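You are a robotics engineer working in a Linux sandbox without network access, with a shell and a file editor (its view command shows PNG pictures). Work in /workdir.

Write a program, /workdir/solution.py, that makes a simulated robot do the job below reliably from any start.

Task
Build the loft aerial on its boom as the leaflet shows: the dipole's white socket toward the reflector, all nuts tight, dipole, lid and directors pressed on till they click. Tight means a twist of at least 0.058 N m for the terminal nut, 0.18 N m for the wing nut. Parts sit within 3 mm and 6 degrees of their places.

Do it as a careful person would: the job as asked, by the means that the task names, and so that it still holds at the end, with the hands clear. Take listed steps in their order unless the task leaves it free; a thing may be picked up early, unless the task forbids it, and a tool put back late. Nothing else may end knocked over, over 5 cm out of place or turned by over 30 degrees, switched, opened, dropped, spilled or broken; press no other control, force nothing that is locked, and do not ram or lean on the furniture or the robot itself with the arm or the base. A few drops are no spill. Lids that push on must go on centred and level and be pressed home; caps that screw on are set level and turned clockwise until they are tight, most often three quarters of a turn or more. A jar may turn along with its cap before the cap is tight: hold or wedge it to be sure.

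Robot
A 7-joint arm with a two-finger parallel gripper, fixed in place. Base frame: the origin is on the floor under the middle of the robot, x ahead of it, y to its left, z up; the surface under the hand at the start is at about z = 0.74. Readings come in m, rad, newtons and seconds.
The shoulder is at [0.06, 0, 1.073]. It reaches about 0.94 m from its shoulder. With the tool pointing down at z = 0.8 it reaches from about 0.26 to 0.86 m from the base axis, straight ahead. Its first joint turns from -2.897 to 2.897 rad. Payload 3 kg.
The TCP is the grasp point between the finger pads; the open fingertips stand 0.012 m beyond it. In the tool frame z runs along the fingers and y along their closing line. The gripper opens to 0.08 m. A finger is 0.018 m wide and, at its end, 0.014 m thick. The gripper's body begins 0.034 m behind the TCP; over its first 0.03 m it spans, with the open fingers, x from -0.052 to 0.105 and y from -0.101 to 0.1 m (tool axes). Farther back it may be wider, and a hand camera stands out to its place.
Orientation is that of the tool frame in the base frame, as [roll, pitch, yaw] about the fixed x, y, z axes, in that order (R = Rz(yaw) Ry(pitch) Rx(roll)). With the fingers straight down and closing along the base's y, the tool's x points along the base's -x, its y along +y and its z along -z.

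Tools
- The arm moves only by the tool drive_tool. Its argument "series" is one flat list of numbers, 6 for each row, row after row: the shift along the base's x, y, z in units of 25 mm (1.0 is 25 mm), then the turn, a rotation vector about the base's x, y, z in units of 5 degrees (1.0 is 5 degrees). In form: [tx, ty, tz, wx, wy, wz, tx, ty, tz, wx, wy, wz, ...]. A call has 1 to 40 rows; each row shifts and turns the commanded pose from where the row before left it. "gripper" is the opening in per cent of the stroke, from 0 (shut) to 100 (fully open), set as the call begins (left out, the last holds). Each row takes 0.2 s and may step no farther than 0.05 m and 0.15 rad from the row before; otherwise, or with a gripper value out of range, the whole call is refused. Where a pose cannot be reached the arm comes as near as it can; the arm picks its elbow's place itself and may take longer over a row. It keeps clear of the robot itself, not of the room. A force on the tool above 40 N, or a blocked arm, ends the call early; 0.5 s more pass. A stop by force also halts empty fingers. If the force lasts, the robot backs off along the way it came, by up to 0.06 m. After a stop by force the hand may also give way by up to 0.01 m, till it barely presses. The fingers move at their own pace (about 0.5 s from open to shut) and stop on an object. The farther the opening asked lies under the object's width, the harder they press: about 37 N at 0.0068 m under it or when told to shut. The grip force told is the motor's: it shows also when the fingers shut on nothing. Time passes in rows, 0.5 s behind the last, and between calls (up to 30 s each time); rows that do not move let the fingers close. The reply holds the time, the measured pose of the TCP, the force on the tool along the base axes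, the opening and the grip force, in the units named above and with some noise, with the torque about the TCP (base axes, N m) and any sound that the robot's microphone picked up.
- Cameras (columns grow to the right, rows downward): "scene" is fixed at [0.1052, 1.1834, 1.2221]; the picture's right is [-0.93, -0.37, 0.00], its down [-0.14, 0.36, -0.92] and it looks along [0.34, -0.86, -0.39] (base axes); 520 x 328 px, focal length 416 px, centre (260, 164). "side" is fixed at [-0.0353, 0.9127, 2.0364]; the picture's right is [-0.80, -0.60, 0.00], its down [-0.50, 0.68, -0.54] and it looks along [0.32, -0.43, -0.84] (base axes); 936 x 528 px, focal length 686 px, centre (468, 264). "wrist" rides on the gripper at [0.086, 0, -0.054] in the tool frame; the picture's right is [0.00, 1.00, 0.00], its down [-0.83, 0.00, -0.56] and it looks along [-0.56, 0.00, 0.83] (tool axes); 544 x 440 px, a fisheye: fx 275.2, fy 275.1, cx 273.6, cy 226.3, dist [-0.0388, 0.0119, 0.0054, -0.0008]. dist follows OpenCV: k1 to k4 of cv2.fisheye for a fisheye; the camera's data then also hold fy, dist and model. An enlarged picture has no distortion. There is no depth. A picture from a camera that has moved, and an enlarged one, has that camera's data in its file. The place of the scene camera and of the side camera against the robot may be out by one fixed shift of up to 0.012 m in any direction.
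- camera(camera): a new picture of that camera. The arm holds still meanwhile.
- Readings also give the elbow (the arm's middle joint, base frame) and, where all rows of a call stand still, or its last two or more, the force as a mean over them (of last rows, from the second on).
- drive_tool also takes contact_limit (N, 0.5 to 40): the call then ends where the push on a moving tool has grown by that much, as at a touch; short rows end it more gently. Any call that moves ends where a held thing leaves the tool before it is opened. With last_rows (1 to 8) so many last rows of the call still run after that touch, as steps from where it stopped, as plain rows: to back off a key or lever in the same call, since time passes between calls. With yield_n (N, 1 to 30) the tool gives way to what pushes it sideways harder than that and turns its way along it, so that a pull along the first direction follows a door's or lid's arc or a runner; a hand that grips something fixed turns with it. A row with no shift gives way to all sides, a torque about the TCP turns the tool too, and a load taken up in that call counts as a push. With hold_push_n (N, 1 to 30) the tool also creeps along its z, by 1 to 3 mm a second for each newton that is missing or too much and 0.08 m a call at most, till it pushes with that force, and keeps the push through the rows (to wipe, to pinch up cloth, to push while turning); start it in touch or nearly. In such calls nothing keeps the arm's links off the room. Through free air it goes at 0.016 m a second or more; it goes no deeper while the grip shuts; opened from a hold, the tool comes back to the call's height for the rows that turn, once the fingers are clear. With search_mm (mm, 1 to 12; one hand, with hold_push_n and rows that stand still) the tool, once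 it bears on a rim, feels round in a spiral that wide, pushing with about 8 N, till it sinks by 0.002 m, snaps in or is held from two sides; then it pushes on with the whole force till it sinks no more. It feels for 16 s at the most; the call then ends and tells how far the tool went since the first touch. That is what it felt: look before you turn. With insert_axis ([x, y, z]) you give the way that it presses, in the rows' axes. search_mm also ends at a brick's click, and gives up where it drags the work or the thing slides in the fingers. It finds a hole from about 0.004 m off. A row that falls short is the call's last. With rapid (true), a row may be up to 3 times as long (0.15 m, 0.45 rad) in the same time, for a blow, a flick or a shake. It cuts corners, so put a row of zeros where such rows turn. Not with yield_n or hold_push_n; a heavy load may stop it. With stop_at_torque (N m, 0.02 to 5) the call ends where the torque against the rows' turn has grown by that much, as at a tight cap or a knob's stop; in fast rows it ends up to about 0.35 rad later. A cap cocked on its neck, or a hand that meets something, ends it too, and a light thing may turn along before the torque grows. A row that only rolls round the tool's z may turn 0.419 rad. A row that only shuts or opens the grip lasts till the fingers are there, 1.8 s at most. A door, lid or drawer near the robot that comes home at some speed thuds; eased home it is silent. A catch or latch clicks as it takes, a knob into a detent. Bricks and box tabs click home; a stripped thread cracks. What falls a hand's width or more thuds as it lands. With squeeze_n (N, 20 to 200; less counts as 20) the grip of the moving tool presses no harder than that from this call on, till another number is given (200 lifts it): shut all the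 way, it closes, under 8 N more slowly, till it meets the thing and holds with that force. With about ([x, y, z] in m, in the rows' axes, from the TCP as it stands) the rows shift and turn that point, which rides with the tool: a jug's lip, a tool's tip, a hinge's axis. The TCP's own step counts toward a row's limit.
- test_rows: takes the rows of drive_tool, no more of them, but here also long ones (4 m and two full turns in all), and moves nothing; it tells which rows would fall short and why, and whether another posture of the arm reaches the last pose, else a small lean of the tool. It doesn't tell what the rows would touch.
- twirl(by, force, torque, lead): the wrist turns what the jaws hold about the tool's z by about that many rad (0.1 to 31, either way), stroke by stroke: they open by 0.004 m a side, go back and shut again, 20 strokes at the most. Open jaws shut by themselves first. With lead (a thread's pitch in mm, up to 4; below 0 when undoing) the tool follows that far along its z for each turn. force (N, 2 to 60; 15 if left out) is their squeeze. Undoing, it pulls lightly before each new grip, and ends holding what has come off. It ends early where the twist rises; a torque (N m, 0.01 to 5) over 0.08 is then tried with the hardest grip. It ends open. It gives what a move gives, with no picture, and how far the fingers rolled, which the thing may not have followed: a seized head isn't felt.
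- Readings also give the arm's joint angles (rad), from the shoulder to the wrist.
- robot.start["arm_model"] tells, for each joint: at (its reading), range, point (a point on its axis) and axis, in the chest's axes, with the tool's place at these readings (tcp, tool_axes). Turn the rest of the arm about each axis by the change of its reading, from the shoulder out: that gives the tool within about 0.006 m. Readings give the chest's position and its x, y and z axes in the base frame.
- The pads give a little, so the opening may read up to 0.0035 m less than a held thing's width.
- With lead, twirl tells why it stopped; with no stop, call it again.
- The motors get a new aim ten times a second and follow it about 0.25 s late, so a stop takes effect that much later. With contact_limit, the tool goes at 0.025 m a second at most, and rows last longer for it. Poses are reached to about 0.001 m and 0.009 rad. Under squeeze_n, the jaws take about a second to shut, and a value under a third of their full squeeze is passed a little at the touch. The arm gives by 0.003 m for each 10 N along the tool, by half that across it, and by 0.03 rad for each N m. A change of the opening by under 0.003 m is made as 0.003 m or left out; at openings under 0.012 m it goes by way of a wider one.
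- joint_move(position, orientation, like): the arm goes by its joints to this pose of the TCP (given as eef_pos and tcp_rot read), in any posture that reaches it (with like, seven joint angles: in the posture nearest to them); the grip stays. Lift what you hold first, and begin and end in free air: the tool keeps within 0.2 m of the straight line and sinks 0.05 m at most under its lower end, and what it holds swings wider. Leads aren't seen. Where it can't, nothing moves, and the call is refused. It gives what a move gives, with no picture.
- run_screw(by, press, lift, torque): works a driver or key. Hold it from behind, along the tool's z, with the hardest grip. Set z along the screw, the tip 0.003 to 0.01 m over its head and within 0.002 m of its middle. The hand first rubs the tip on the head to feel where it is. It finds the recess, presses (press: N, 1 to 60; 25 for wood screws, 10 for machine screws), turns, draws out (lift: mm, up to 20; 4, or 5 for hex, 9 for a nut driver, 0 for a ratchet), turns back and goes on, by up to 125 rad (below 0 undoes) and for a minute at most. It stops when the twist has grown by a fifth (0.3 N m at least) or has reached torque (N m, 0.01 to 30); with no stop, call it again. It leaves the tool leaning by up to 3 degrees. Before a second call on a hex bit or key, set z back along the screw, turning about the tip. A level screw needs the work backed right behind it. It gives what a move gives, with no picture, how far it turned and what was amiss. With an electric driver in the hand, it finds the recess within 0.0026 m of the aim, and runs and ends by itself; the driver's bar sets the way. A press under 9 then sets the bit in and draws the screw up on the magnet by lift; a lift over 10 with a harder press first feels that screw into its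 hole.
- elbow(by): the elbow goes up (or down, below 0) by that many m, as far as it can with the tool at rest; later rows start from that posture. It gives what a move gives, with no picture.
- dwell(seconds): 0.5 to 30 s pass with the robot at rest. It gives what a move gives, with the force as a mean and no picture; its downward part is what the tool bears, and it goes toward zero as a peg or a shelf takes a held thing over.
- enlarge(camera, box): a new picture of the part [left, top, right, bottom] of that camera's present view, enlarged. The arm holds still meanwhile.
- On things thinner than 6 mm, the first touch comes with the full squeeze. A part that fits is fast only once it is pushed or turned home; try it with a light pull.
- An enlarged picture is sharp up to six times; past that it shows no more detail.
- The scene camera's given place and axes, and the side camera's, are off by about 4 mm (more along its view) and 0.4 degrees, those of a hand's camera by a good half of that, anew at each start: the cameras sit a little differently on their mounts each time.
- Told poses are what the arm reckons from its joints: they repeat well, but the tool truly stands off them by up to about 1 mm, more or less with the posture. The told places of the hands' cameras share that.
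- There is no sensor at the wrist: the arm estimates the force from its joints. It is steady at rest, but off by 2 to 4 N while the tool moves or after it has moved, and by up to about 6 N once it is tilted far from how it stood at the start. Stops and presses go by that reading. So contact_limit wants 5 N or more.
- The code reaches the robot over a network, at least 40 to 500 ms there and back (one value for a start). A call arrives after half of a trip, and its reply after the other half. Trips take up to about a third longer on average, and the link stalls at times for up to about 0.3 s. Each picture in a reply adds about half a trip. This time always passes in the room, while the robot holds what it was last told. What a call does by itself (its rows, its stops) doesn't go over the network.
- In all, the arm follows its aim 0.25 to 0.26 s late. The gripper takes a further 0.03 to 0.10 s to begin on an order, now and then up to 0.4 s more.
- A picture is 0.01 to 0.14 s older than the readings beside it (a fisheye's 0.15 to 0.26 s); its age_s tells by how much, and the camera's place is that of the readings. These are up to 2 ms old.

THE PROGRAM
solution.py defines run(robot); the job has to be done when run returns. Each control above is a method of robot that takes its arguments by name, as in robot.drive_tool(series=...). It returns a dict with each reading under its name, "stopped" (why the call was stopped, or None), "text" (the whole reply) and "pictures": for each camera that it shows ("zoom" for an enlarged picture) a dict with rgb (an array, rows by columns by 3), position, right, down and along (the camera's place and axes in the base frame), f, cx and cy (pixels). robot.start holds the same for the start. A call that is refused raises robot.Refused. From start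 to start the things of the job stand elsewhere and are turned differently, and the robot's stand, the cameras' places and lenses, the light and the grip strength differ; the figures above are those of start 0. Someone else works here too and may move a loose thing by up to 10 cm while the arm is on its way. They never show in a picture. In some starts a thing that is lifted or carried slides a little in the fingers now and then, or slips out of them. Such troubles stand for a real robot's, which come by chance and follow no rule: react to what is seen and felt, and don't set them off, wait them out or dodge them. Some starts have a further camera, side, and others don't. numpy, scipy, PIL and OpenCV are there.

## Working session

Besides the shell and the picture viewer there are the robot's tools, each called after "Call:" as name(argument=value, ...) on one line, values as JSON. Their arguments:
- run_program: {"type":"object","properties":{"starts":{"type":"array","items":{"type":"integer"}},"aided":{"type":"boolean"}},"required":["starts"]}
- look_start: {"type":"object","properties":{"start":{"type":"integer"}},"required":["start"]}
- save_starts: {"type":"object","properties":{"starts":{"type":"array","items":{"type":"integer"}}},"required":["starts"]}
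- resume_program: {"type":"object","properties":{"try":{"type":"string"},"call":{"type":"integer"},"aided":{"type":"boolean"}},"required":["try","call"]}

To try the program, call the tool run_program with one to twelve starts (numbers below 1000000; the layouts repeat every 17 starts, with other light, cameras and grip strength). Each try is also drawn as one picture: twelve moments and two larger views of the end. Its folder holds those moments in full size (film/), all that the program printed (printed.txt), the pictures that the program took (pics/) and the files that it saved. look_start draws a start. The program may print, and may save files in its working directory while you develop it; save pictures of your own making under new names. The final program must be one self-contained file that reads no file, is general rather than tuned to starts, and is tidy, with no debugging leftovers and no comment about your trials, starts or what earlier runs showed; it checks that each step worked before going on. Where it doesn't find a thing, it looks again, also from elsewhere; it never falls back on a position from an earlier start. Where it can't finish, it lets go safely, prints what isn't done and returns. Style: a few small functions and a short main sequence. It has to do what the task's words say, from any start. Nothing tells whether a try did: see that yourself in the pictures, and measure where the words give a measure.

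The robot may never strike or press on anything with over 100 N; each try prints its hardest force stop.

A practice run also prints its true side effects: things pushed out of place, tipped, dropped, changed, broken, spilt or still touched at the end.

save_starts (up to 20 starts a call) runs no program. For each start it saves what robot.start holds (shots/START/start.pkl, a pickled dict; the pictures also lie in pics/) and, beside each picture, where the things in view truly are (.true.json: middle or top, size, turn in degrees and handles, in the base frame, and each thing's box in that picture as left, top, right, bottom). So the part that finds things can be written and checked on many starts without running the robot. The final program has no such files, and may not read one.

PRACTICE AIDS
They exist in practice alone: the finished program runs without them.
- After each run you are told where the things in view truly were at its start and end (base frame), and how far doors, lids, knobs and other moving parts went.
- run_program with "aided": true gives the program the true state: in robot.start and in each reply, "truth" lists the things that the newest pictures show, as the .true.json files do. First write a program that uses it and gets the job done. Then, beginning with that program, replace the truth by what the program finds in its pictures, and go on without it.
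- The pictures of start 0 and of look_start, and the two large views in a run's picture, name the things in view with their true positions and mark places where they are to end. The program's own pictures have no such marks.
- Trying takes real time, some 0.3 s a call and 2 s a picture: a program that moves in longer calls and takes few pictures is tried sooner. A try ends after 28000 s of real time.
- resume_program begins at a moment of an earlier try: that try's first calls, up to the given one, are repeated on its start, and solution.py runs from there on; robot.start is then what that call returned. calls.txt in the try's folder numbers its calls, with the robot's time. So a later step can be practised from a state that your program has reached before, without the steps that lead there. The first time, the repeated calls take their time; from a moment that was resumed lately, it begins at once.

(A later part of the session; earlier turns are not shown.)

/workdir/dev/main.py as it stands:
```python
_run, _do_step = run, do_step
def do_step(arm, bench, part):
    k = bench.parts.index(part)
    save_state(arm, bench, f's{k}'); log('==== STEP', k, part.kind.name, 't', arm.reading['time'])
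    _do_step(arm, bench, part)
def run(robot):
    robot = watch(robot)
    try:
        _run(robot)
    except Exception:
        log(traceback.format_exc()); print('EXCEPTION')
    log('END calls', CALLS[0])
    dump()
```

Call:
run_program(starts=[208,209,211,214,215,216,218,219], aided=true)

```text
start 208: the program ran to its end; ended at 2090 s after 925 calls; force stops 0; side effects: none; picture: runs/033_start208/film.png
truly, at the start (base frame, m): matching board middle [0.407, 0.51, 0.747], turned -69.0 degrees; reflector screen middle [-0.04, 0.802, 0.785], turned 144.0 degrees; long director middle [0.596, 0.267, 0.754], turned 69.0 degrees; long director middle [0.471, 0.132, 0.75], turned -135.0 degrees; medium director middle [0.315, 0.267, 0.75], turned 37.0 degrees; medium director middle [0.567, 0.174, 0.75], turned 50.0 degrees; short director middle [0.43, 0.328, 0.754], turned 77.0 degrees; short director middle [0.677, 0.495, 0.75], turned -153.0 degrees; short director middle [0.351, 0.544, 0.75], turned 132.0 degrees; folded dipole middle [0.267, 0.691, 0.758], turned -125.0 degrees; terminal nut middle [0.202, 0.382, 0.747], turned -176.0 degrees; terminal nut middle [0.25, 0.527, 0.747], turned 94.0 degrees; junction lid middle [0.282, 0.411, 0.755], turned -154.0 degrees; wing nut middle [0.021, 0.587, 0.747], turned -161.0 degrees
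truly, at the end (base frame, m): matching board middle [0.202, 0.605, 0.843], turned -45.0 degrees; reflector screen middle [0.135, 0.671, 0.825], turned -45.0 degrees; long director middle [0.244, 0.562, 0.823], turned 135.0 degrees; long director middle [0.279, 0.527, 0.823], turned -45.0 degrees; medium director middle [0.314, 0.492, 0.823], turned -45.0 degrees; medium director middle [0.35, 0.456, 0.823], turned 135.0 degrees; short director middle [0.385, 0.421, 0.823], turned -45.0 degrees; short director middle [0.456, 0.35, 0.823], turned 135.0 degrees; short director middle [0.421, 0.386, 0.823], turned 135.0 degrees; folded dipole middle [0.196, 0.61, 0.826], turned -45.0 degrees; terminal nut middle [0.215, 0.618, 0.847], turned -26.0 degrees; terminal nut middle [0.188, 0.591, 0.847], turned 41.0 degrees; junction lid middle [0.201, 0.605, 0.847], turned 135.0 degrees; wing nut middle [0.145, 0.661, 0.832], turned 58.0 degrees
Starting again: the reflector is not where it was.
Starting again: the hand was stopped on its way.
Starting again: the blue director is not where it was.
The aerial is built.

start 209: the program ran to its end; ended at 2210 s after 879 calls; force stops 0; side effects: none; picture: runs/033_start209/film.png
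truly, at the start (base frame, m): matching board middle [0.331, 0.56, 0.747], turned -15.0 degrees; reflector screen middle [-0.025, 0.671, 0.785], turned 47.0 degrees; long director middle [0.571, 0.115, 0.75], turned 55.0 degrees; long director middle [0.746, 0.324, 0.75], turned 178.0 degrees; medium director middle [0.485, 0.066, 0.754], turned 51.0 degrees; medium director middle [0.621, 0.247, 0.754], turned 29.0 degrees; short director middle [0.468, 0.24, 0.75], turned -44.0 degrees; short director middle [0.622, 0.413, 0.75], turned -26.0 degrees; short director middle [0.367, 0.304, 0.75], turned -74.0 degrees; folded dipole middle [0.174, 0.778, 0.758], turned -61.0 degrees; terminal nut middle [0.258, 0.338, 0.747], turned 103.0 degrees; terminal nut middle [0.372, 0.463, 0.747], turned -131.0 degrees; junction lid middle [0.315, 0.424, 0.755], turned -125.0 degrees; wing nut middle [0.109, 0.539, 0.747], turned 69.0 degrees
truly, at the end (base frame, m): matching board middle [0.237, 0.57, 0.843], turned 135.0 degrees; reflector screen middle [0.171, 0.635, 0.825], turned -45.0 degrees; long director middle [0.279, 0.527, 0.823], turned -45.0 degrees; long director middle [0.315, 0.491, 0.823], turned -45.0 degrees; medium director middle [0.385, 0.421, 0.823], turned 135.0 degrees; medium director middle [0.35, 0.456, 0.823], turned -45.0 degrees; short director middle [0.421, 0.385, 0.823], turned -45.0 degrees; short director middle [0.491, 0.315, 0.823], turned 135.0 degrees; short director middle [0.456, 0.35, 0.823], turned 135.0 degrees; folded dipole middle [0.232, 0.574, 0.826], turned -45.0 degrees; terminal nut middle [0.25, 0.583, 0.847], turned 114.0 degrees; junction lid middle [0.237, 0.569, 0.847], turned 135.0 degrees; wing nut middle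 [0.18, 0.626, 0.832], turned -69.0 degrees; aerial leaflet middle [0.506, 0.674, 0.873], turned -45.0 degrees
Starting again: the hand was stopped on its way.
Starting again: the hand was stopped on its way.
The aerial is built.

start 211: the program ran to its end; ended at 2742 s after 1076 calls; force stops 0; side effects: none; picture: runs/033_start211/film.png
truly, at the start (base frame, m): matching board middle [0.442, 0.209, 0.747], turned -156.0 degrees; reflector screen middle [0.271, 0.706, 0.785], turned -21.0 degrees; long director middle [0.556, 0.015, 0.75], turned -140.0 degrees; long director middle [0.664, 0.224, 0.75], turned -131.0 degrees; medium director middle [0.593, -0.105, 0.75], turned 41.0 degrees; medium director middle [0.755, 0.004, 0.75], turned 33.0 degrees; short director middle [0.71, -0.053, 0.75], turned -144.0 degrees; short director middle [0.813, 0.035, 0.75], turned 46.0 degrees; short director middle [0.541, 0.174, 0.75], turned -39.0 degrees; folded dipole middle [0.268, 0.481, 0.758], turned 130.0 degrees; terminal nut middle [0.821, 0.157, 0.747], turned 109.0 degrees; terminal nut middle [0.581, 0.316, 0.747], turned -81.0 degrees; junction lid middle [0.463, 0.325, 0.755], turned -85.0 degrees; wing nut middle [0.449, 0.041, 0.747], turned 159.0 degrees
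truly, at the end (base frame, m): matching board middle [0.378, 0.357, 0.843], turned 135.0 degrees; reflector screen middle [0.311, 0.424, 0.825], turned -45.0 degrees; long director middle [0.421, 0.315, 0.823], turned 135.0 degrees; long director middle [0.456, 0.279, 0.823], turned 135.0 degrees; medium director middle [0.491, 0.244, 0.823], turned 135.0 degrees; medium director middle [0.527, 0.209, 0.824], turned 135.0 degrees; short director middle [0.597, 0.138, 0.823], turned -45.0 degrees; short director middle [0.633, 0.103, 0.823], turned 135.0 degrees; short director middle [0.562, 0.173, 0.823], turned 135.0 degrees; folded dipole middle [0.373, 0.362, 0.826], turned -45.0 degrees; terminal nut middle [0.392, 0.371, 0.847], turned 161.0 degrees; terminal nut middle [0.365, 0.344, 0.847], turned -63.0 degrees; junction lid middle [0.378, 0.357, 0.847], turned 135.0 degrees; wing nut middle [0.322, 0.414, 0.832], turned 103.0 degrees; aerial leaflet middle [0.711, 0.422, 0.873], turned -45.0 degrees
Starting again: the hand was stopped on its way.
Starting again: the red director is not where it was.
Starting again: the blue director is not where it was.
Starting again: the blue director is not where it was.
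Starting again: the blue director is not where it was.
Starting again: the hand was stopped on its way.
Starting again: the hand was stopped on its way.
The aerial is built.

start 214: the program ran to its end; ended at 2103 s after 782 calls; force stops 0; side effects: none; picture: runs/033_start214/film.png
truly, at the start (base frame, m): matching board middle [0.398, 0.57, 0.747], turned -17.0 degrees; reflector screen middle [-0.06, 0.82, 0.785], turned 115.0 degrees; long director middle [0.505, 0.169, 0.754], turned 25.0 degrees; long director middle [0.753, 0.382, 0.75], turned 149.0 degrees; medium director middle [0.452, 0.026, 0.75], turned -123.0 degrees; medium director middle [0.499, 0.281, 0.754], turned 46.0 degrees; short director middle [0.451, 0.464, 0.75], turned -40.0 degrees; short director middle [0.592, 0.265, 0.754], turned 43.0 degrees; short director middle [0.278, 0.253, 0.75], turned 102.0 degrees; folded dipole middle [0.052, 0.691, 0.758], turned 122.0 degrees; terminal nut middle [0.332, 0.145, 0.747], turned 129.0 degrees; terminal nut middle [0.291, 0.39, 0.747], turned 115.0 degrees; junction lid middle [0.266, 0.604, 0.755], turned 129.0 degrees; wing nut middle [0.249, 0.438, 0.747], turned 111.0 degrees; aerial leaflet middle [0.51, 0.684, 0.873], turned -43.0 degrees
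truly, at the end (base frame, m): matching board middle [0.167, 0.57, 0.843], turned 135.0 degrees; reflector screen middle [0.1, 0.636, 0.825], turned -45.0 degrees; long director middle [0.209, 0.527, 0.823], turned -45.0 degrees; long director middle [0.244, 0.491, 0.823], turned 135.0 degrees; medium director middle [0.315, 0.421, 0.823], turned 135.0 degrees; medium director middle [0.279, 0.456, 0.823], turned -45.0 degrees; short director middle [0.42, 0.315, 0.824], turned -46.0 degrees; short director middle [0.35, 0.385, 0.823], turned -45.0 degrees; short director middle [0.385, 0.35, 0.823], turned -45.0 degrees; folded dipole middle [0.161, 0.574, 0.826], turned -45.0 degrees; terminal nut middle [0.153, 0.556, 0.847], turned 97.0 degrees; terminal nut middle [0.18, 0.583, 0.847], turned -55.0 degrees; junction lid middle [0.166, 0.569, 0.847], turned 135.0 degrees; wing nut middle [0.11, 0.626, 0.832], turned -97.0 degrees; aerial leaflet middle [0.51, 0.684, 0.873], turned -43.0 degrees
Starting again: the red director is not where it was.
The aerial is built.

start 215: the program ran to its end; ended at 785 s after 342 calls; force stops 13, the hardest at 56 N; side effects: none; picture: runs/033_start215/film.png
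truly, at the start (base frame, m): matching board middle [0.382, -0.485, 0.747], turned 139.0 degrees; reflector screen middle [0.361, 0.279, 0.785], turned -134.0 degrees; long director middle [0.477, -0.572, 0.754], turned 4.0 degrees; long director middle [0.662, -0.618, 0.75], turned -93.0 degrees; medium director middle [0.302, -0.52, 0.754], turned -5.0 degrees; medium director middle [0.531, -0.506, 0.75], turned 180.0 degrees; short director middle [0.387, -0.625, 0.75], turned -140.0 degrees; short director middle [0.363, -0.303, 0.75], turned -66.0 degrees; short director middle [0.647, -0.4, 0.75], turned 118.0 degrees; folded dipole middle [0.495, -0.089, 0.758], turned 164.0 degrees; terminal nut middle [0.515, -0.259, 0.747], turned 132.0 degrees; terminal nut middle [0.402, -0.409, 0.747], turned -128.0 degrees; junction lid middle [0.605, -0.256, 0.755], turned -10.0 degrees; wing nut middle [0.335, 0.013, 0.747], turned -111.0 degrees
truly, at the end (base frame, m): matching board middle [0.382, -0.485, 0.747], turned 139.0 degrees; reflector screen middle [0.47, 0.029, 0.825], turned -90.0 degrees; long director middle [0.477, -0.572, 0.754], turned 4.0 degrees; long director middle [0.662, -0.618, 0.75], turned -93.0 degrees; medium director middle [0.302, -0.52, 0.754], turned -5.0 degrees; medium director middle [0.531, -0.506, 0.75], turned 180.0 degrees; short director middle [0.387, -0.625, 0.75], turned -140.0 degrees; short director middle [0.363, -0.303, 0.75], turned -66.0 degrees; short director middle [0.647, -0.4, 0.75], turned 118.0 degrees; folded dipole middle [0.594, 0.2, 0.758], turned 124.0 degrees; terminal nut middle [0.336, -0.222, 0.747], turned -29.0 degrees; terminal nut middle [0.402, -0.409, 0.747], turned -128.0 degrees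; junction lid middle [0.605, -0.256, 0.755], turned -10.0 degrees; wing nut middle [0.328, 0.015, 0.746], turned -115.0 degrees; aerial leaflet middle [0.77, -0.106, 0.873], turned -96.0 degrees
Starting again: the reflector does not go over its stud.
Starting again: the grip on the wing nut missed.
Starting again: the hand was stopped on its way.
Starting again: the hand was stopped on its way.
Starting again: the hand cannot get at the wing nut.
Starting again: the hand was stopped on its way.
Starting again: the hand was stopped on its way.
Starting again: the hand cannot get at the wing nut.
Starting again: the hand was stopped on its way.
Starting again: the hand was stopped on its way.
Starting again: the hand cannot get at the wing nut.
Starting again: the hand was stopped on its way.
Starting again: the hand was stopped on its way.
Starting again: the hand cannot get at the wing nut.
Starting again: the hand was stopped on its way.
Starting again: the hand was stopped on its way.
Starting again: the hand cannot get at the wing nut.
Starting again: the hand was stopped on its way.
Starting again: the hand was stopped on its way.
Starting again: the hand cannot get at the wing nut.
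Starting again: the hand was stopped on its way.
Stopped: the wing nut could not be mounted. Not mounted: wing nut, dipole, matching board, terminal nut, terminal nut, lid, red director, red director, yellow director, yellow director, blue director, blue director, blue director.

start 216: the program ran to its end; ended at 1949 s after 798 calls; force stops 0; side effects: none; picture: runs/033_start216/film.png
truly, at the start (base frame, m): matching board middle [0.463, 0.367, 0.747], turned -83.0 degrees; reflector screen middle [0.132, 0.756, 0.785], turned 149.0 degrees; long director middle [0.559, -0.088, 0.75], turned -136.0 degrees; long director middle [0.787, 0.227, 0.75], turned -13.0 degrees; medium director middle [0.593, 0.106, 0.75], turned -135.0 degrees; medium director middle [0.655, 0.117, 0.754], turned 51.0 degrees; short director middle [0.589, 0.322, 0.75], turned -82.0 degrees; short director middle [0.714, 0.137, 0.75], turned -140.0 degrees; short director middle [0.5, 0.08, 0.754], turned 36.0 degrees; folded dipole middle [0.165, 0.598, 0.758], turned -44.0 degrees; terminal nut middle [0.466, 0.039, 0.747], turned 59.0 degrees; terminal nut middle [0.393, 0.204, 0.747], turned -77.0 degrees; junction lid middle [0.182, 0.337, 0.755], turned 21.0 degrees; wing nut middle [0.319, 0.386, 0.747], turned -31.0 degrees; aerial leaflet middle [0.575, 0.614, 0.873], turned -40.0 degrees
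truly, at the end (base frame, m): matching board middle [0.307, 0.428, 0.843], turned -45.0 degrees; reflector screen middle [0.24, 0.495, 0.825], turned -45.0 degrees; long director middle [0.35, 0.386, 0.823], turned -45.0 degrees; long director middle [0.385, 0.35, 0.823], turned 135.0 degrees; medium director middle [0.456, 0.279, 0.823], turned -45.0 degrees; medium director middle [0.421, 0.315, 0.823], turned -45.0 degrees; short director middle [0.562, 0.173, 0.823], turned -45.0 degrees; short director middle [0.527, 0.209, 0.823], turned -45.0 degrees; short director middle [0.491, 0.244, 0.823], turned -45.0 degrees; folded dipole middle [0.302, 0.433, 0.826], turned -45.0 degrees; terminal nut middle [0.294, 0.414, 0.847], turned 2.0 degrees; terminal nut middle [0.321, 0.441, 0.847], turned -69.0 degrees; junction lid middle [0.307, 0.428, 0.847], turned 134.0 degrees; wing nut middle [0.251, 0.484, 0.832], turned -107.0 degrees
The aerial is built.

start 218: the program ran to its end; ended at 4846 s after 2281 calls; force stops 0; side effects: none; picture: runs/033_start218/film.png
truly, at the start (base frame, m): matching board middle [0.236, 0.313, 0.747], turned 111.0 degrees; reflector screen middle [0.097, 0.819, 0.785], turned 140.0 degrees; long director middle [0.541, 0.189, 0.75], turned -170.0 degrees; long director middle [0.737, 0.386, 0.75], turned -82.0 degrees; medium director middle [0.477, 0.088, 0.75], turned 55.0 degrees; medium director middle [0.517, 0.356, 0.75], turned 40.0 degrees; short director middle [0.381, 0.29, 0.75], turned -145.0 degrees; short director middle [0.632, 0.238, 0.75], turned -130.0 degrees; short director middle [0.631, 0.435, 0.75], turned -50.0 degrees; folded dipole middle [0.389, 0.605, 0.758],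 turned 52.0 degrees; terminal nut middle [0.312, 0.359, 0.747], turned -59.0 degrees; terminal nut middle [0.368, 0.227, 0.747], turned -41.0 degrees; junction lid middle [0.188, 0.438, 0.755], turned -132.0 degrees; wing nut middle [0.296, 0.47, 0.747], turned 89.0 degrees
truly, at the end (base frame, m): matching board middle [0.237, 0.57, 0.843], turned 135.0 degrees; reflector screen middle [0.17, 0.636, 0.825], turned -45.0 degrees; long director middle [0.541, 0.189, 0.75], turned -170.0 degrees; long director middle [0.737, 0.386, 0.75], turned -82.0 degrees; medium director middle [0.477, 0.088, 0.75], turned 55.0 degrees; medium director middle [0.517, 0.356, 0.75], turned 40.0 degrees; short director middle [0.381, 0.29, 0.75], turned -145.0 degrees; short director middle [0.632, 0.238, 0.75], turned -130.0 degrees; short director middle [0.631, 0.435, 0.75], turned -50.0 degrees; folded dipole middle [0.232, 0.574, 0.826], turned -45.0 degrees; terminal nut middle [0.461, 0.182, 0.747], turned -99.0 degrees; terminal nut middle [0.223, 0.556, 0.847], turned -167.0 degrees; junction lid middle [0.188, 0.438, 0.755], turned -132.0 degrees; wing nut middle [0.18, 0.626, 0.832], turned -91.0 degrees; aerial leaflet middle [0.543, 0.725, 0.873], turned -41.0 degrees
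Starting again: the terminal nut did not come tight.
Starting again: the terminal nut was not found.
Starting again: the terminal nut was not found.
Starting again: the terminal nut was not found.
Starting again: the terminal nut was not found.
Starting again: the terminal nut was not found.
Stopped: the terminal nut could not be mounted. Not mounted: terminal nut, terminal nut, lid, red director, red director, yellow director, yellow director, blue director, blue director, blue director.

start 219: the program ran to its end; ended at 2095 s after 877 calls; force stops 0; side effects: none; picture: runs/033_start219/film.png
truly, at the start (base frame, m): matching board middle [0.66, 0.248, 0.747], turned -177.0 degrees; reflector screen middle [0.496, 0.706, 0.785], turned -79.0 degrees; long director middle [0.541, -0.131, 0.754], turned -5.0 degrees; long director middle [0.879, -0.109, 0.75], turned -159.0 degrees; medium director middle [0.408, -0.118, 0.75], turned 11.0 degrees; medium director middle [0.749, -0.192, 0.75], turned -147.0 degrees; short director middle [0.481, -0.087, 0.75], turned 175.0 degrees; short director middle [0.734, -0.024, 0.754], turned -1.0 degrees; short director middle [0.645, 0.06, 0.75], turned 127.0 degrees; folded dipole middle [0.667, 0.491, 0.758], turned 147.0 degrees; terminal nut middle [0.492, 0.035, 0.747], turned 96.0 degrees; terminal nut middle [0.598, -0.109, 0.747], turned 160.0 degrees; junction lid middle [0.527, 0.178, 0.755], turned 22.0 degrees; wing nut middle [0.437, 0.398, 0.747], turned -22.0 degrees
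truly, at the end (base frame, m): matching board middle [0.571, 0.386, 0.843], turned -91.0 degrees; reflector screen middle [0.57, 0.48, 0.825], turned -90.0 degrees; long director middle [0.57, 0.275, 0.823], turned -90.0 degrees; long director middle [0.57, 0.325, 0.823], turned 90.0 degrees; medium director middle [0.57, 0.225, 0.823], turned -90.0 degrees; medium director middle [0.57, 0.175, 0.823], turned 90.0 degrees; short director middle [0.57, 0.125, 0.823], turned 90.0 degrees; short director middle [0.57, 0.025, 0.823], turned -90.0 degrees; short director middle [0.57, 0.075, 0.823], turned -90.0 degrees; folded dipole middle [0.57, 0.392, 0.826], turned -90.0 degrees; terminal nut middle [0.551, 0.385, 0.847], turned -71.0 degrees; terminal nut middle [0.589, 0.385, 0.847], turned -159.0 degrees; junction lid middle [0.57, 0.385, 0.847], turned -90.0 degrees; wing nut middle [0.57, 0.465, 0.832], turned -146.0 degrees
Starting again: the wing nut is not where it was.
Starting again: the wing nut missed its stud.
The aerial is built.
```

```bash
cd /workdir; ls; wc -l src/*.py; ls runs 2>/dev/null | tail -20; cat dev/brief.sh dev/calls.sh dev/build.sh
```

```text
__pycache__
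dev
pics
runs
shots
solution.py
src
start0
tmp
  160 src/a_geom.py
  179 src/b_models.py
  165 src/c_fit.py
  177 src/d_arm.py
  139 src/e_bench.py
  226 src/f_find.py
  252 src/g_plan.py
  180 src/h_handle.py
  192 src/i_mount.py
   69 src/j_main.py
 1739 total
029_start212
029_start213
029_start214
029_start215
029_start216
029_start217
029_start218
029_start219
029_start220
030_start219
031_start0
032_start13
033_start208
033_start209
033_start211
033_start214
033_start215
033_start216
033_start218
033_start219
#!/bin/bash
# brief.sh RUN : the log without calls, numbers shortened
grep -v '^   >' /workdir/runs/*$1*/log.txt | grep -vE "   try|   hyp|   roll|SWING|STATE" | sed -E 's/([0-9]\.[0-9]{2})[0-9]+/\1/g; s/ director//g; s/terminal nut/tnut/g; s/matching //g; s/true d //' | cut -c1-${2:-170}
#!/bin/bash
# calls.sh RUN FROM TO : log lines, shortened
sed -n "$2,$3p" /workdir/runs/*$1*/log.txt | grep -vE "   try|   hyp|   roll" | sed -E "s/'stops so far: [0-9]+, the hardest at [0-9]+ N',? ?//; s/\[\]//; s/drive_tool //; s/'series': //; s/\(the readings are from after the stop\); the commanded pose is now the measured one//g; s/\['stopped.*//; s/'contact_limit'/cl/; s/'//g" | cut -c1-${4:-230}
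#!/bin/bash
# build.sh main.py : joins the sources and a main part into solution.py
cd /workdir; cat src/[a-y]_*.py "$@" > solution.py; python3 -m py_compile solution.py && wc -l solution.py
```

```bash
cd /workdir; cat src/a_geom.py src/b_models.py
```

```text
"""Builds the loft aerial on its boom, in the order of the leaflet.

Every part has a small solid model. Parts are found by their colours in pictures of the hand's
camera and measured by fitting the model's edges, on the table and again between the fingers.
Grasps are chosen by testing a model of hand and arm against the models of all that was found.
"""
import contextlib
import functools
import itertools
import re

import cv2
import numpy as np
from scipy.spatial import ConvexHull, cKDTree
from scipy.spatial.transform import Rotation

MM = 0.001
X, Y, Z = np.eye(3)


# ---------------------------------------------------------------- poses (4 x 4 matrices)

def shift(x=0.0, y=0.0, z=0.0):
    T = np.eye(4)
    T[:3, 3] = x, y, z
    return T


def turn(axis, degrees):
    T = np.eye(4)
    T[:3, :3] = Rotation.from_rotvec(np.radians(degrees) * np.asarray(axis, float)).as_matrix()
    return T


def nudge(step):
    """The pose given by a shift and a rotation vector."""
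    T = shift(*step[:3])
    T[:3, :3] = Rotation.from_rotvec(step[3:6]).as_matrix()
    return T


def inv(T):
    out = np.eye(4)
    out[:3, :3] = T[:3, :3].T
    out[:3, 3] = -T[:3, :3].T @ T[:3, 3]
    return out


def apply(T, points):
    return np.asarray(points, float) @ T[:3, :3].T + T[:3, 3]


def rotvec(T):
    return Rotation.from_matrix(T[:3, :3]).as_rotvec()


def gap(A, B):
    """Distance (m) and angle (degrees) between two poses."""
    return np.linalg.norm(A[:3, 3] - B[:3, 3]), np.degrees(np.linalg.norm(rotvec(inv(A) @ B)))


def heading(v):
    return np.degrees(np.arctan2(v[1], v[0]))


def wrap(degrees):
    return (degrees + 180) % 360 - 180


def raised(T, z):
    return shift(z=max(0.0, z - T[2, 3])) @ T


def pointing_down(point, yaw, lean=0.0):
    """A tool pose. At yaw 0 the camera is on the -x side; a positive lean lowers the camera."""
    return shift(*point) @ turn(Z, yaw) @ turn(Y, 180 - lean)


# ---------------------------------------------------------------- solid models

def box(x, y, z):
    return np.array(list(itertools.product(x, y, z)), float)


def rod(a, b, radius, sides=32):
    a, b = np.array(a, float), np.array(b, float)
    u = np.cross(b - a, X if abs((b - a)[0]) < 0.9 * np.linalg.norm(b - a) else Z)
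    v = np.cross(b - a, u)
    angles = np.linspace(0, 2 * np.pi, sides, endpoint=False)[:, None]
    ring = np.cos(angles) * u / np.linalg.norm(u) + np.sin(angles) * v / np.linalg.norm(v)
    return np.vstack([a + radius * ring, b + radius * ring])


def post(x, y, z, radius):
    return rod((x, y, z[0]), (x, y, z[1]), radius)


def plate(outline, y):
    """A flat solid with this outline in x and z."""
    return np.array([(x, side, z) for x, z in outline for side in y], float)


class Shape:
    """A union of convex solids, each given as (colour, corner points in mm)."""

    def __init__(self, solids, spacing=1.0):
        self.colours = np.array([colour for colour, _ in solids])
        self.solids = [points * MM for _, points in solids]
        self.corners = np.vstack(self.solids)
        self.low, self.high = self.corners.min(0), self.corners.max(0)
        hulls = [ConvexHull(points) for points in self.solids]
        planes = [np.unique(hull.equations.round(7), axis=0) for hull in hulls]
        self.planes = np.vstack(planes)
        self.first_plane = np.cumsum([0] + [len(p) for p in planes[:-1]])
        edges = [edge_points(hull, spacing * MM) for hull in hulls]
        self.points, self.tangents, self.face_a, self.face_b = np.vstack(edges).transpose(1, 0, 2)
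        self.edge_colours = np.repeat(self.colours, [len(e) for e in edges])
        self.sharp = (self.face_a * self.face_b).sum(1) < 0.85
        grain = max(4, 4 * spacing) * MM
        surface = np.vstack([self.corners, self.points] + [face_points(hull, 0.7 * grain) for hull in hulls])
        self.cloud = surface[np.unique((surface / grain).round(), axis=0, return_index=True)[1]]

    def clearance(self, points, most):
        """How far the nearest of the points stays outside, up to a most."""
        for axis in (2, 0, 1):
            points = points[(points[:, axis] > self.low[axis] - most) & (points[:, axis] < self.high[axis] + most)]
        heights = points @ self.planes[:, :3].T + self.planes[:, 3]
        return np.maximum.reduceat(heights, self.first_plane, axis=1).min(initial=most)

    def hides(self, points, eye, margin=-0.05 * MM):
        """For each point, whether the shape lies between it and the eye."""
        near = (points @ self.planes[:, :3].T + self.planes[:, 3] - margin).astype(np.float32)
        slope = (self.planes[:, :3] @ eye + self.planes[:, 3] - margin).astype(np.float32) - near
        crossing = -near / np.where(slope == 0, 1e-12, slope)
        enter = np.maximum.reduceat(np.where(slope < 0, crossing, 0), self.first_plane, axis=1)
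        leave = np.minimum.reduceat(np.where(slope >= 0, crossing, 1), self.first_plane, axis=1)
        return (np.maximum(enter, 0) < np.minimum(leave, 1)).any(1)


def edge_points(hull, spacing):
    """Points along a hull's edges, each with its tangent and the normals on both sides."""
    found, run = [], 0.0
    normals = hull.equations[:, :3]
    for i, neighbours in enumerate(hull.neighbors):
        for k, j in enumerate(neighbours):
            if j > i and normals[i] @ normals[j] < 0.99999:
                a, b = hull.points[np.delete(hull.simplices[i], k)]
                length = np.linalg.norm(b - a)
                run += length / spacing
                count, run = int(run), run % 1
                found += [(a + (b - a) * (n + 0.5) / count, (b - a) / length, normals[i], normals[j])
                          for n in range(count)]
    return np.array(found).reshape(-1, 4, 3)


def face_points(hull, spacing):
    triangles = hull.points[hull.simplices]
    areas = np.linalg.norm(np.cross(triangles[:, 1] - triangles[:, 0], triangles[:, 2] - triangles[:, 0]), axis=1)
    triangles = np.repeat(triangles, (areas / spacing ** 2).astype(int), axis=0)
    return np.einsum("ni,nij->nj", np.random.default_rng(0).dirichlet(np.ones(3), len(triangles)), triangles)


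# ---------------------------------------------------------------- the aerial, the leaflet and the hand (mm)

SIDES = (-1, 1)
LOOKS_LIKE = {"black": "light", "yellow": "gold"}
TABLE_Z, BOOM_HEIGHT = 0.7404, 0.08
DIPOLE_X, TERMINAL_Y = 80, 19
DIRECTOR_X = (140, 190, 240, 290, 340, 390, 440)


def boom_shape():
    """Origin at the foot of the stud, x toward the directors."""
    solids = [("light", box((-58.5, 454.5), (-7.3, 7.3), (-14.8, 0))), ("light", post(0, 0, (-1, 10.5), 3))]
    solids += [("black", box(x, (-7.5, 7.5), (-15, 0.1))) for x in ((-61, -58.5), (454.5, 457))]
    solids += [("light", post(x, 0, (-1, 4.3), 2.5)) for x in (DIPOLE_X,) + DIRECTOR_X]
    for x in (39.5, 364.5):
        solids += [("foot", box((x - 19.6, x + 19.6), (-34.6, 34.6), (-80, -75.6))),
                   ("foot", post(x, 0, (-76, -15), 11))]
    return Shape(solids, 1.5)


def reflector_shape():
    """Origin under the bracket's hole, where it rests on the boom."""
    solids = [("light", box((-43, 17), (-9.7, 9.7), (0, 2))), ("hole", post(0, 0, (1.9, 2.05), 3.9))]
    solids += [("mirror", box((-44.8, -42.8), (-120, 120), (z, z + 9.8))) for z in (20.2, 40.2)]
    solids += [("mirror", box((-44.8, -42.8), (-22, 22), (0, 50)))]
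    for s in SIDES:
        solids += [("mirror", box((-43, 17), (7.8 * s, 9.7 * s), (-12, 1))),
                   ("light", box((-43, -17.3), (12 * s, 120 * s), (-40, -38.4)))]
        solids += [("mirror", box((-44.8, -42.8), (12 * s, 120 * s), (z, z + 9.8))) for z in (-40, -19.9, 0.1)]
        solids += [("mirror", box((-44.8, -42.8), (a * s, b * s), (-40, 50))) for a, b in ((9, 22), (111, 120))]
    return Shape(solids, 1.5)


def wing_nut_shape():
    wing = np.array([(6.4, 1.1), (11.5, 3.3), (17.1, 12), (16, 17.7), (11.5, 17.9), (6.4, 9.7)])
    return Shape([("gold", post(0, 0, (0, 9.2), 6.9))]
                 + [("gold", plate(wing * (s, 1), (-1.5, 1.5))) for s in SIDES], 0.5)


def dipole_shape():
    """Origin where it rests on the boom; the socket points along -x."""
    solids = [("black", box((-23.8, 23.8), (-34.8, 34.8), (0, 12))),
              ("black", box((-21.7, 21.7), (-32.7, 32.7), (11, 15))), ("light", rod((-23, 0, 7), (-38, 0, 7), 5))]
    arc = [(16 * np.cos(a), 102 + 16 * np.sin(a)) for a in np.linspace(0, np.pi, 5)]
    for s in SIDES:
        solids += [("black", box((-20, 20), (7.8 * s, 11 * s), (-12, 1))),
                   ("gold", post(0, TERMINAL_Y * s, (14, 24), 2)),
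                   ("tube", rod((16 * s, -102, 8), (16 * s, 102, 8), 4, sides=8))]
        solids += [("tube", rod((a[0], s * a[1], 8), (b[0], s * b[1], 8), 4, sides=8)) for a, b in zip(arc, arc[1:])]
    return Shape(solids, 1.0)


def board_shape():
    solids = [("green", box((-16, 16), (-28, 28), (0, 1.6))), ("coil", box((-7, 7), (-5, 5), (1, 13.6)))]
    return Shape(solids + [("hole", post(0, TERMINAL_Y * s, (-0.05, 1.65), 2.85)) for s in SIDES], 0.7)


def terminal_nut_shape():
    return Shape([("gold", post(0, 0, (0, 5), 5.1)), ("gold", post(0, 0, (3.8, 18.2), 7.1)),
                  ("hole", post(0, 0, (-0.05, 18.25), 2.2))], 0.5)


def lid_shape():
    """The thin second solid stands for the rim of its opening."""
    return Shape([("light", box((-23.8, 23.8), (-34.8, 34.8), (0, 30))),
                  ("light", box((-21.8, 21.8), (-32.8, 32.8), (-0.05, 0.1)))], 1.0)


def director_shape(colour, length):
    """Origin where it rests on the boom; the rod lies along y."""
    solids = [(colour, box((-9.9, 9.9), (-11.9, 11.9), (0, 16.7)))]
    solids += [(colour, box((-9.9, 9.9), (7.9 * s, 11.9 * s), (-12, 0))) for s in SIDES]
    for s in SIDES:
        joint = (0, s * (length / 2 - 4), 10.8)
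        solids += [("tube", rod((0, 11 * s, 10.8), joint, 4, sides=8)), (colour, rod(joint, (0, s * length / 2, 10.8), 4.5, sides=12))]
    return Shape(solids, 0.8)


def leaflet_shape():
    """Origin in the middle of its lower edge; it leans back along x."""
    return Shape([("paper", plate(((0, 0), (1, 4), (147, 269), (149, 268), (3, 0)), (-210, 210))),
                  ("prop", plate(((10, 0), (135, 240), (193, 0)), (-170, 170)))], 3.0)


def finger_shape():
    """What the camera sees of a finger, with its pad's face at y = 0."""
    return Shape([("pad", box((-8.65, 8.65), (-0.3, 9.1), (-7.5, 7.5))),
                  ("finger", box((-8.65, 8.65), (9.1, 14), (-7.5, 7.5))),
                  ("shank", np.vstack([box((-8.65, 8.65), (8, 15), (-7.5,)), box((-10, 10), (19, 33), (-27,))]))], 0.4)


@functools.lru_cache(maxsize=None)
def hand_shape(opening, seen=False):
    """The room that the hand takes up, in the tool's frame, or just what of it the camera sees."""
    y, solids = opening / 2, [box((-21, 21), (-103, 103), (-50, -34.5))]
    for s in SIDES:
        solids += [box((-9, 9), (s * y, s * (y + 15)), (-7.5, 9 if seen else 12)),
                   np.vstack([box((-9, 9), (s * y, s * (y + 15)), (-4,)),
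                              box((-10, 10), (s * (y + 8), s * (y + (32 if seen else 25.5))), (-22, -34))])]
    if not seen:
        solids += [box((-32, 32), (-104, 104), (-115, -50)), box((-52, 52), (-90, 90), (-165, -115)),
                   plate(((94, -47), (115, -76), (95, -90), (73, -61)), (-16, 16)),
                   box((30, 90), (-8, 8), (-105, -68)), box((-53, -30), (-30, 30), (-90, -43))]
    return Shape([("hand", solid) for solid in solids], 20.0)


BOOM, LEAFLET, FINGER = boom_shape(), leaflet_shape(), finger_shape()


class Hold:
    """A place for the TCP on a part and the axis that the fingers close along. A firm hold serves
    for mounting. To clear the table, the hand may take it higher by its slack."""

    def __init__(self, point, axis, width, firm=False, slack=4.5):
        self.point, self.axis, self.width = np.array(point) * MM, axis, width * MM
        self.firm, self.slack = firm, slack * MM

    def span(self, twist):
        """The opening at which fingers that are askew by a twist first touch."""
        return (self.width + 0.018 * abs(np.sin(np.radians(twist)))) / np.cos(np.radians(twist))


class Kind:
    """A kind of part. Its rests are the ways it can lie on a table: upright, then tipped ever
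    farther; the first few are usual. Its twins are the turns about its upright that leave it the same."""

    def __init__(self, name, shape, colour, holds=(), tips=(), usual=1, twins=(0, 180)):
        self.name, self.shape, self.colour, self.holds, self.usual = name, shape, colour, holds, usual
        self.twins = [turn(Z, angle) for angle in twins]
        self.middle = (shape.low + shape.high) / 2
        self.radius = np.linalg.norm(shape.corners - self.middle, axis=1).max()
        self.rests = [self.resting(T) for T in (np.eye(4), *tips)]

    def resting(self, T):
        """The turned part with its middle over the origin and its lowest point at z = 0."""
        return shift(*-apply(T, self.middle)[:2], -apply(T, self.shape.corners)[:, 2].min()) @ T


def director_kind(colour, length):
    holds = [Hold((0, 0, z), X, 19.8, firm=True) for z in (13, 23)]
    holds += [Hold((17 * s, 0, 3.2), Y, 23.8, slack=2.5) for s in SIDES]
    holds += [Hold((0, 0, z), Y, 23.8, slack=6.5) for z in (-4.5, -9)]
    holds += [Hold((0, y * s, 10.8), axis, 8, slack=10) for y in (25, 42, length / 2 - 6) for s in SIDES for axis in (X, Z)]
    return Kind(f"{colour} director", director_shape(colour, length), LOOKS_LIKE.get(colour, colour), holds,
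                tips=[turn(Y, 90), turn(Y, 180)], usual=2)


REFLECTOR = Kind("reflector", reflector_shape(), "light", tips=[turn(Y, 39), turn(Y, -90)], twins=(0,), holds=[
    Hold((-43.8, 0, 38), X, 2, firm=True), Hold((0, 0, -4), Y, 19.4, slack=10),
    *(Hold((-43.8, 45 * s, 45), X, 2) for s in SIDES)])
WING_NUT = Kind("wing nut", wing_nut_shape(), "gold", usual=5,
                tips=[turn(X, 90) @ turn(Z, roll) for roll in (0, 18.5, -18.5)] + [turn(X, 121)], holds=[
    Hold((0, 0, 15.5), Y, 13.8, firm=True), Hold((0, 0, 14.5), X, 34.2, slack=14), Hold((0, 0, 6.6), Z, 13.3, slack=10),
    *(Hold((-2.3 * s, 0, 10.5), turn(Y, 38 * s)[:3, 0], 30.3, slack=10) for s in SIDES)])
DIPOLE = Kind("dipole", dipole_shape(), "light", tips=[turn(Y, a) for a in (90, 158, 197.5)], twins=(0,), holds=[
    Hold((0, 0, 10), Y, 69.6, firm=True), Hold((-35, 0, 7), Y, 10, slack=10), Hold((-40, 0, 9), Y, 10),
    *(Hold((0, y * s, 8), X, width) for y, width in ((22, 47.6), (48, 40), (70, 40), (92, 40)) for s in SIDES)])
BOARD = Kind("matching board", board_shape(), "green", tips=[turn(Y, 127), turn(X, 152.5), turn(Y, 180)], holds=[
    Hold((0, 0, 15), X, 14, firm=True), Hold((0, 0, 17), Y, 10),
    Hold((0, 0, 0.8), X, 32, slack=8), Hold((0, 0, 0.8), Y, 56, slack=8)])
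TERMINAL_NUT = Kind("terminal nut", terminal_nut_shape(), "gold", tips=[turn(X, 90), turn(X, 180)], usual=2,
                    twins=range(0, 360, 30), holds=[
    *(Hold((0, 0, 24.7), turn(Z, angle)[:3, 0], 14, firm=True) for angle in range(0, 180, 30)),
    Hold((0, 0, 11), X, 14, slack=10), Hold((0, 0, 9), Z, 18, slack=10)])
LID = Kind("lid", lid_shape(), "light", tips=[turn(Y, 90), turn(X, 90), turn(Y, 180)], holds=[
    Hold((0, 0, 22), X, 47.6, firm=True), Hold((0, 0, 22), Y, 69.6, slack=10),
    *(Hold((0, 22 * s, 22), X, 47.6, slack=10) for s in SIDES)])
LONG, MEDIUM, SHORT = director_kind("red", 170), director_kind("yellow", 150), director_kind("blue", 130)
KINDS = (REFLECTOR, WING_NUT, DIPOLE, BOARD, TERMINAL_NUT, LID, LONG, MEDIUM, SHORT)
LOOK_ALIKES = ((LONG,), (SHORT,), (BOARD,), (MEDIUM, WING_NUT, TERMINAL_NUT), (LID, DIPOLE, REFLECTOR))
SHEET = Kind("leaflet", LEAFLET, "paper", twins=(0,))

# The leaflet's steps: each kind with its seat in the boom's frame.
STEPS = [(kind, shift(*np.array(seat) * MM)) for kind, seat in (
    (REFLECTOR, (0, 0, 0)), (WING_NUT, (0, 0, 2)), (DIPOLE, (DIPOLE_X, 0, 0)), (BOARD, (DIPOLE_X, 0, 16)),
    *((TERMINAL_NUT, (DIPOLE_X, TERMINAL_Y * s, 17.6)) for s in SIDES), (LID, (DIPOLE_X, 0, 12)),
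    *zip([LONG] * 2 + [MEDIUM] * 2 + [SHORT] * 3, [(x, 0, 0) for x in DIRECTOR_X]))]
```

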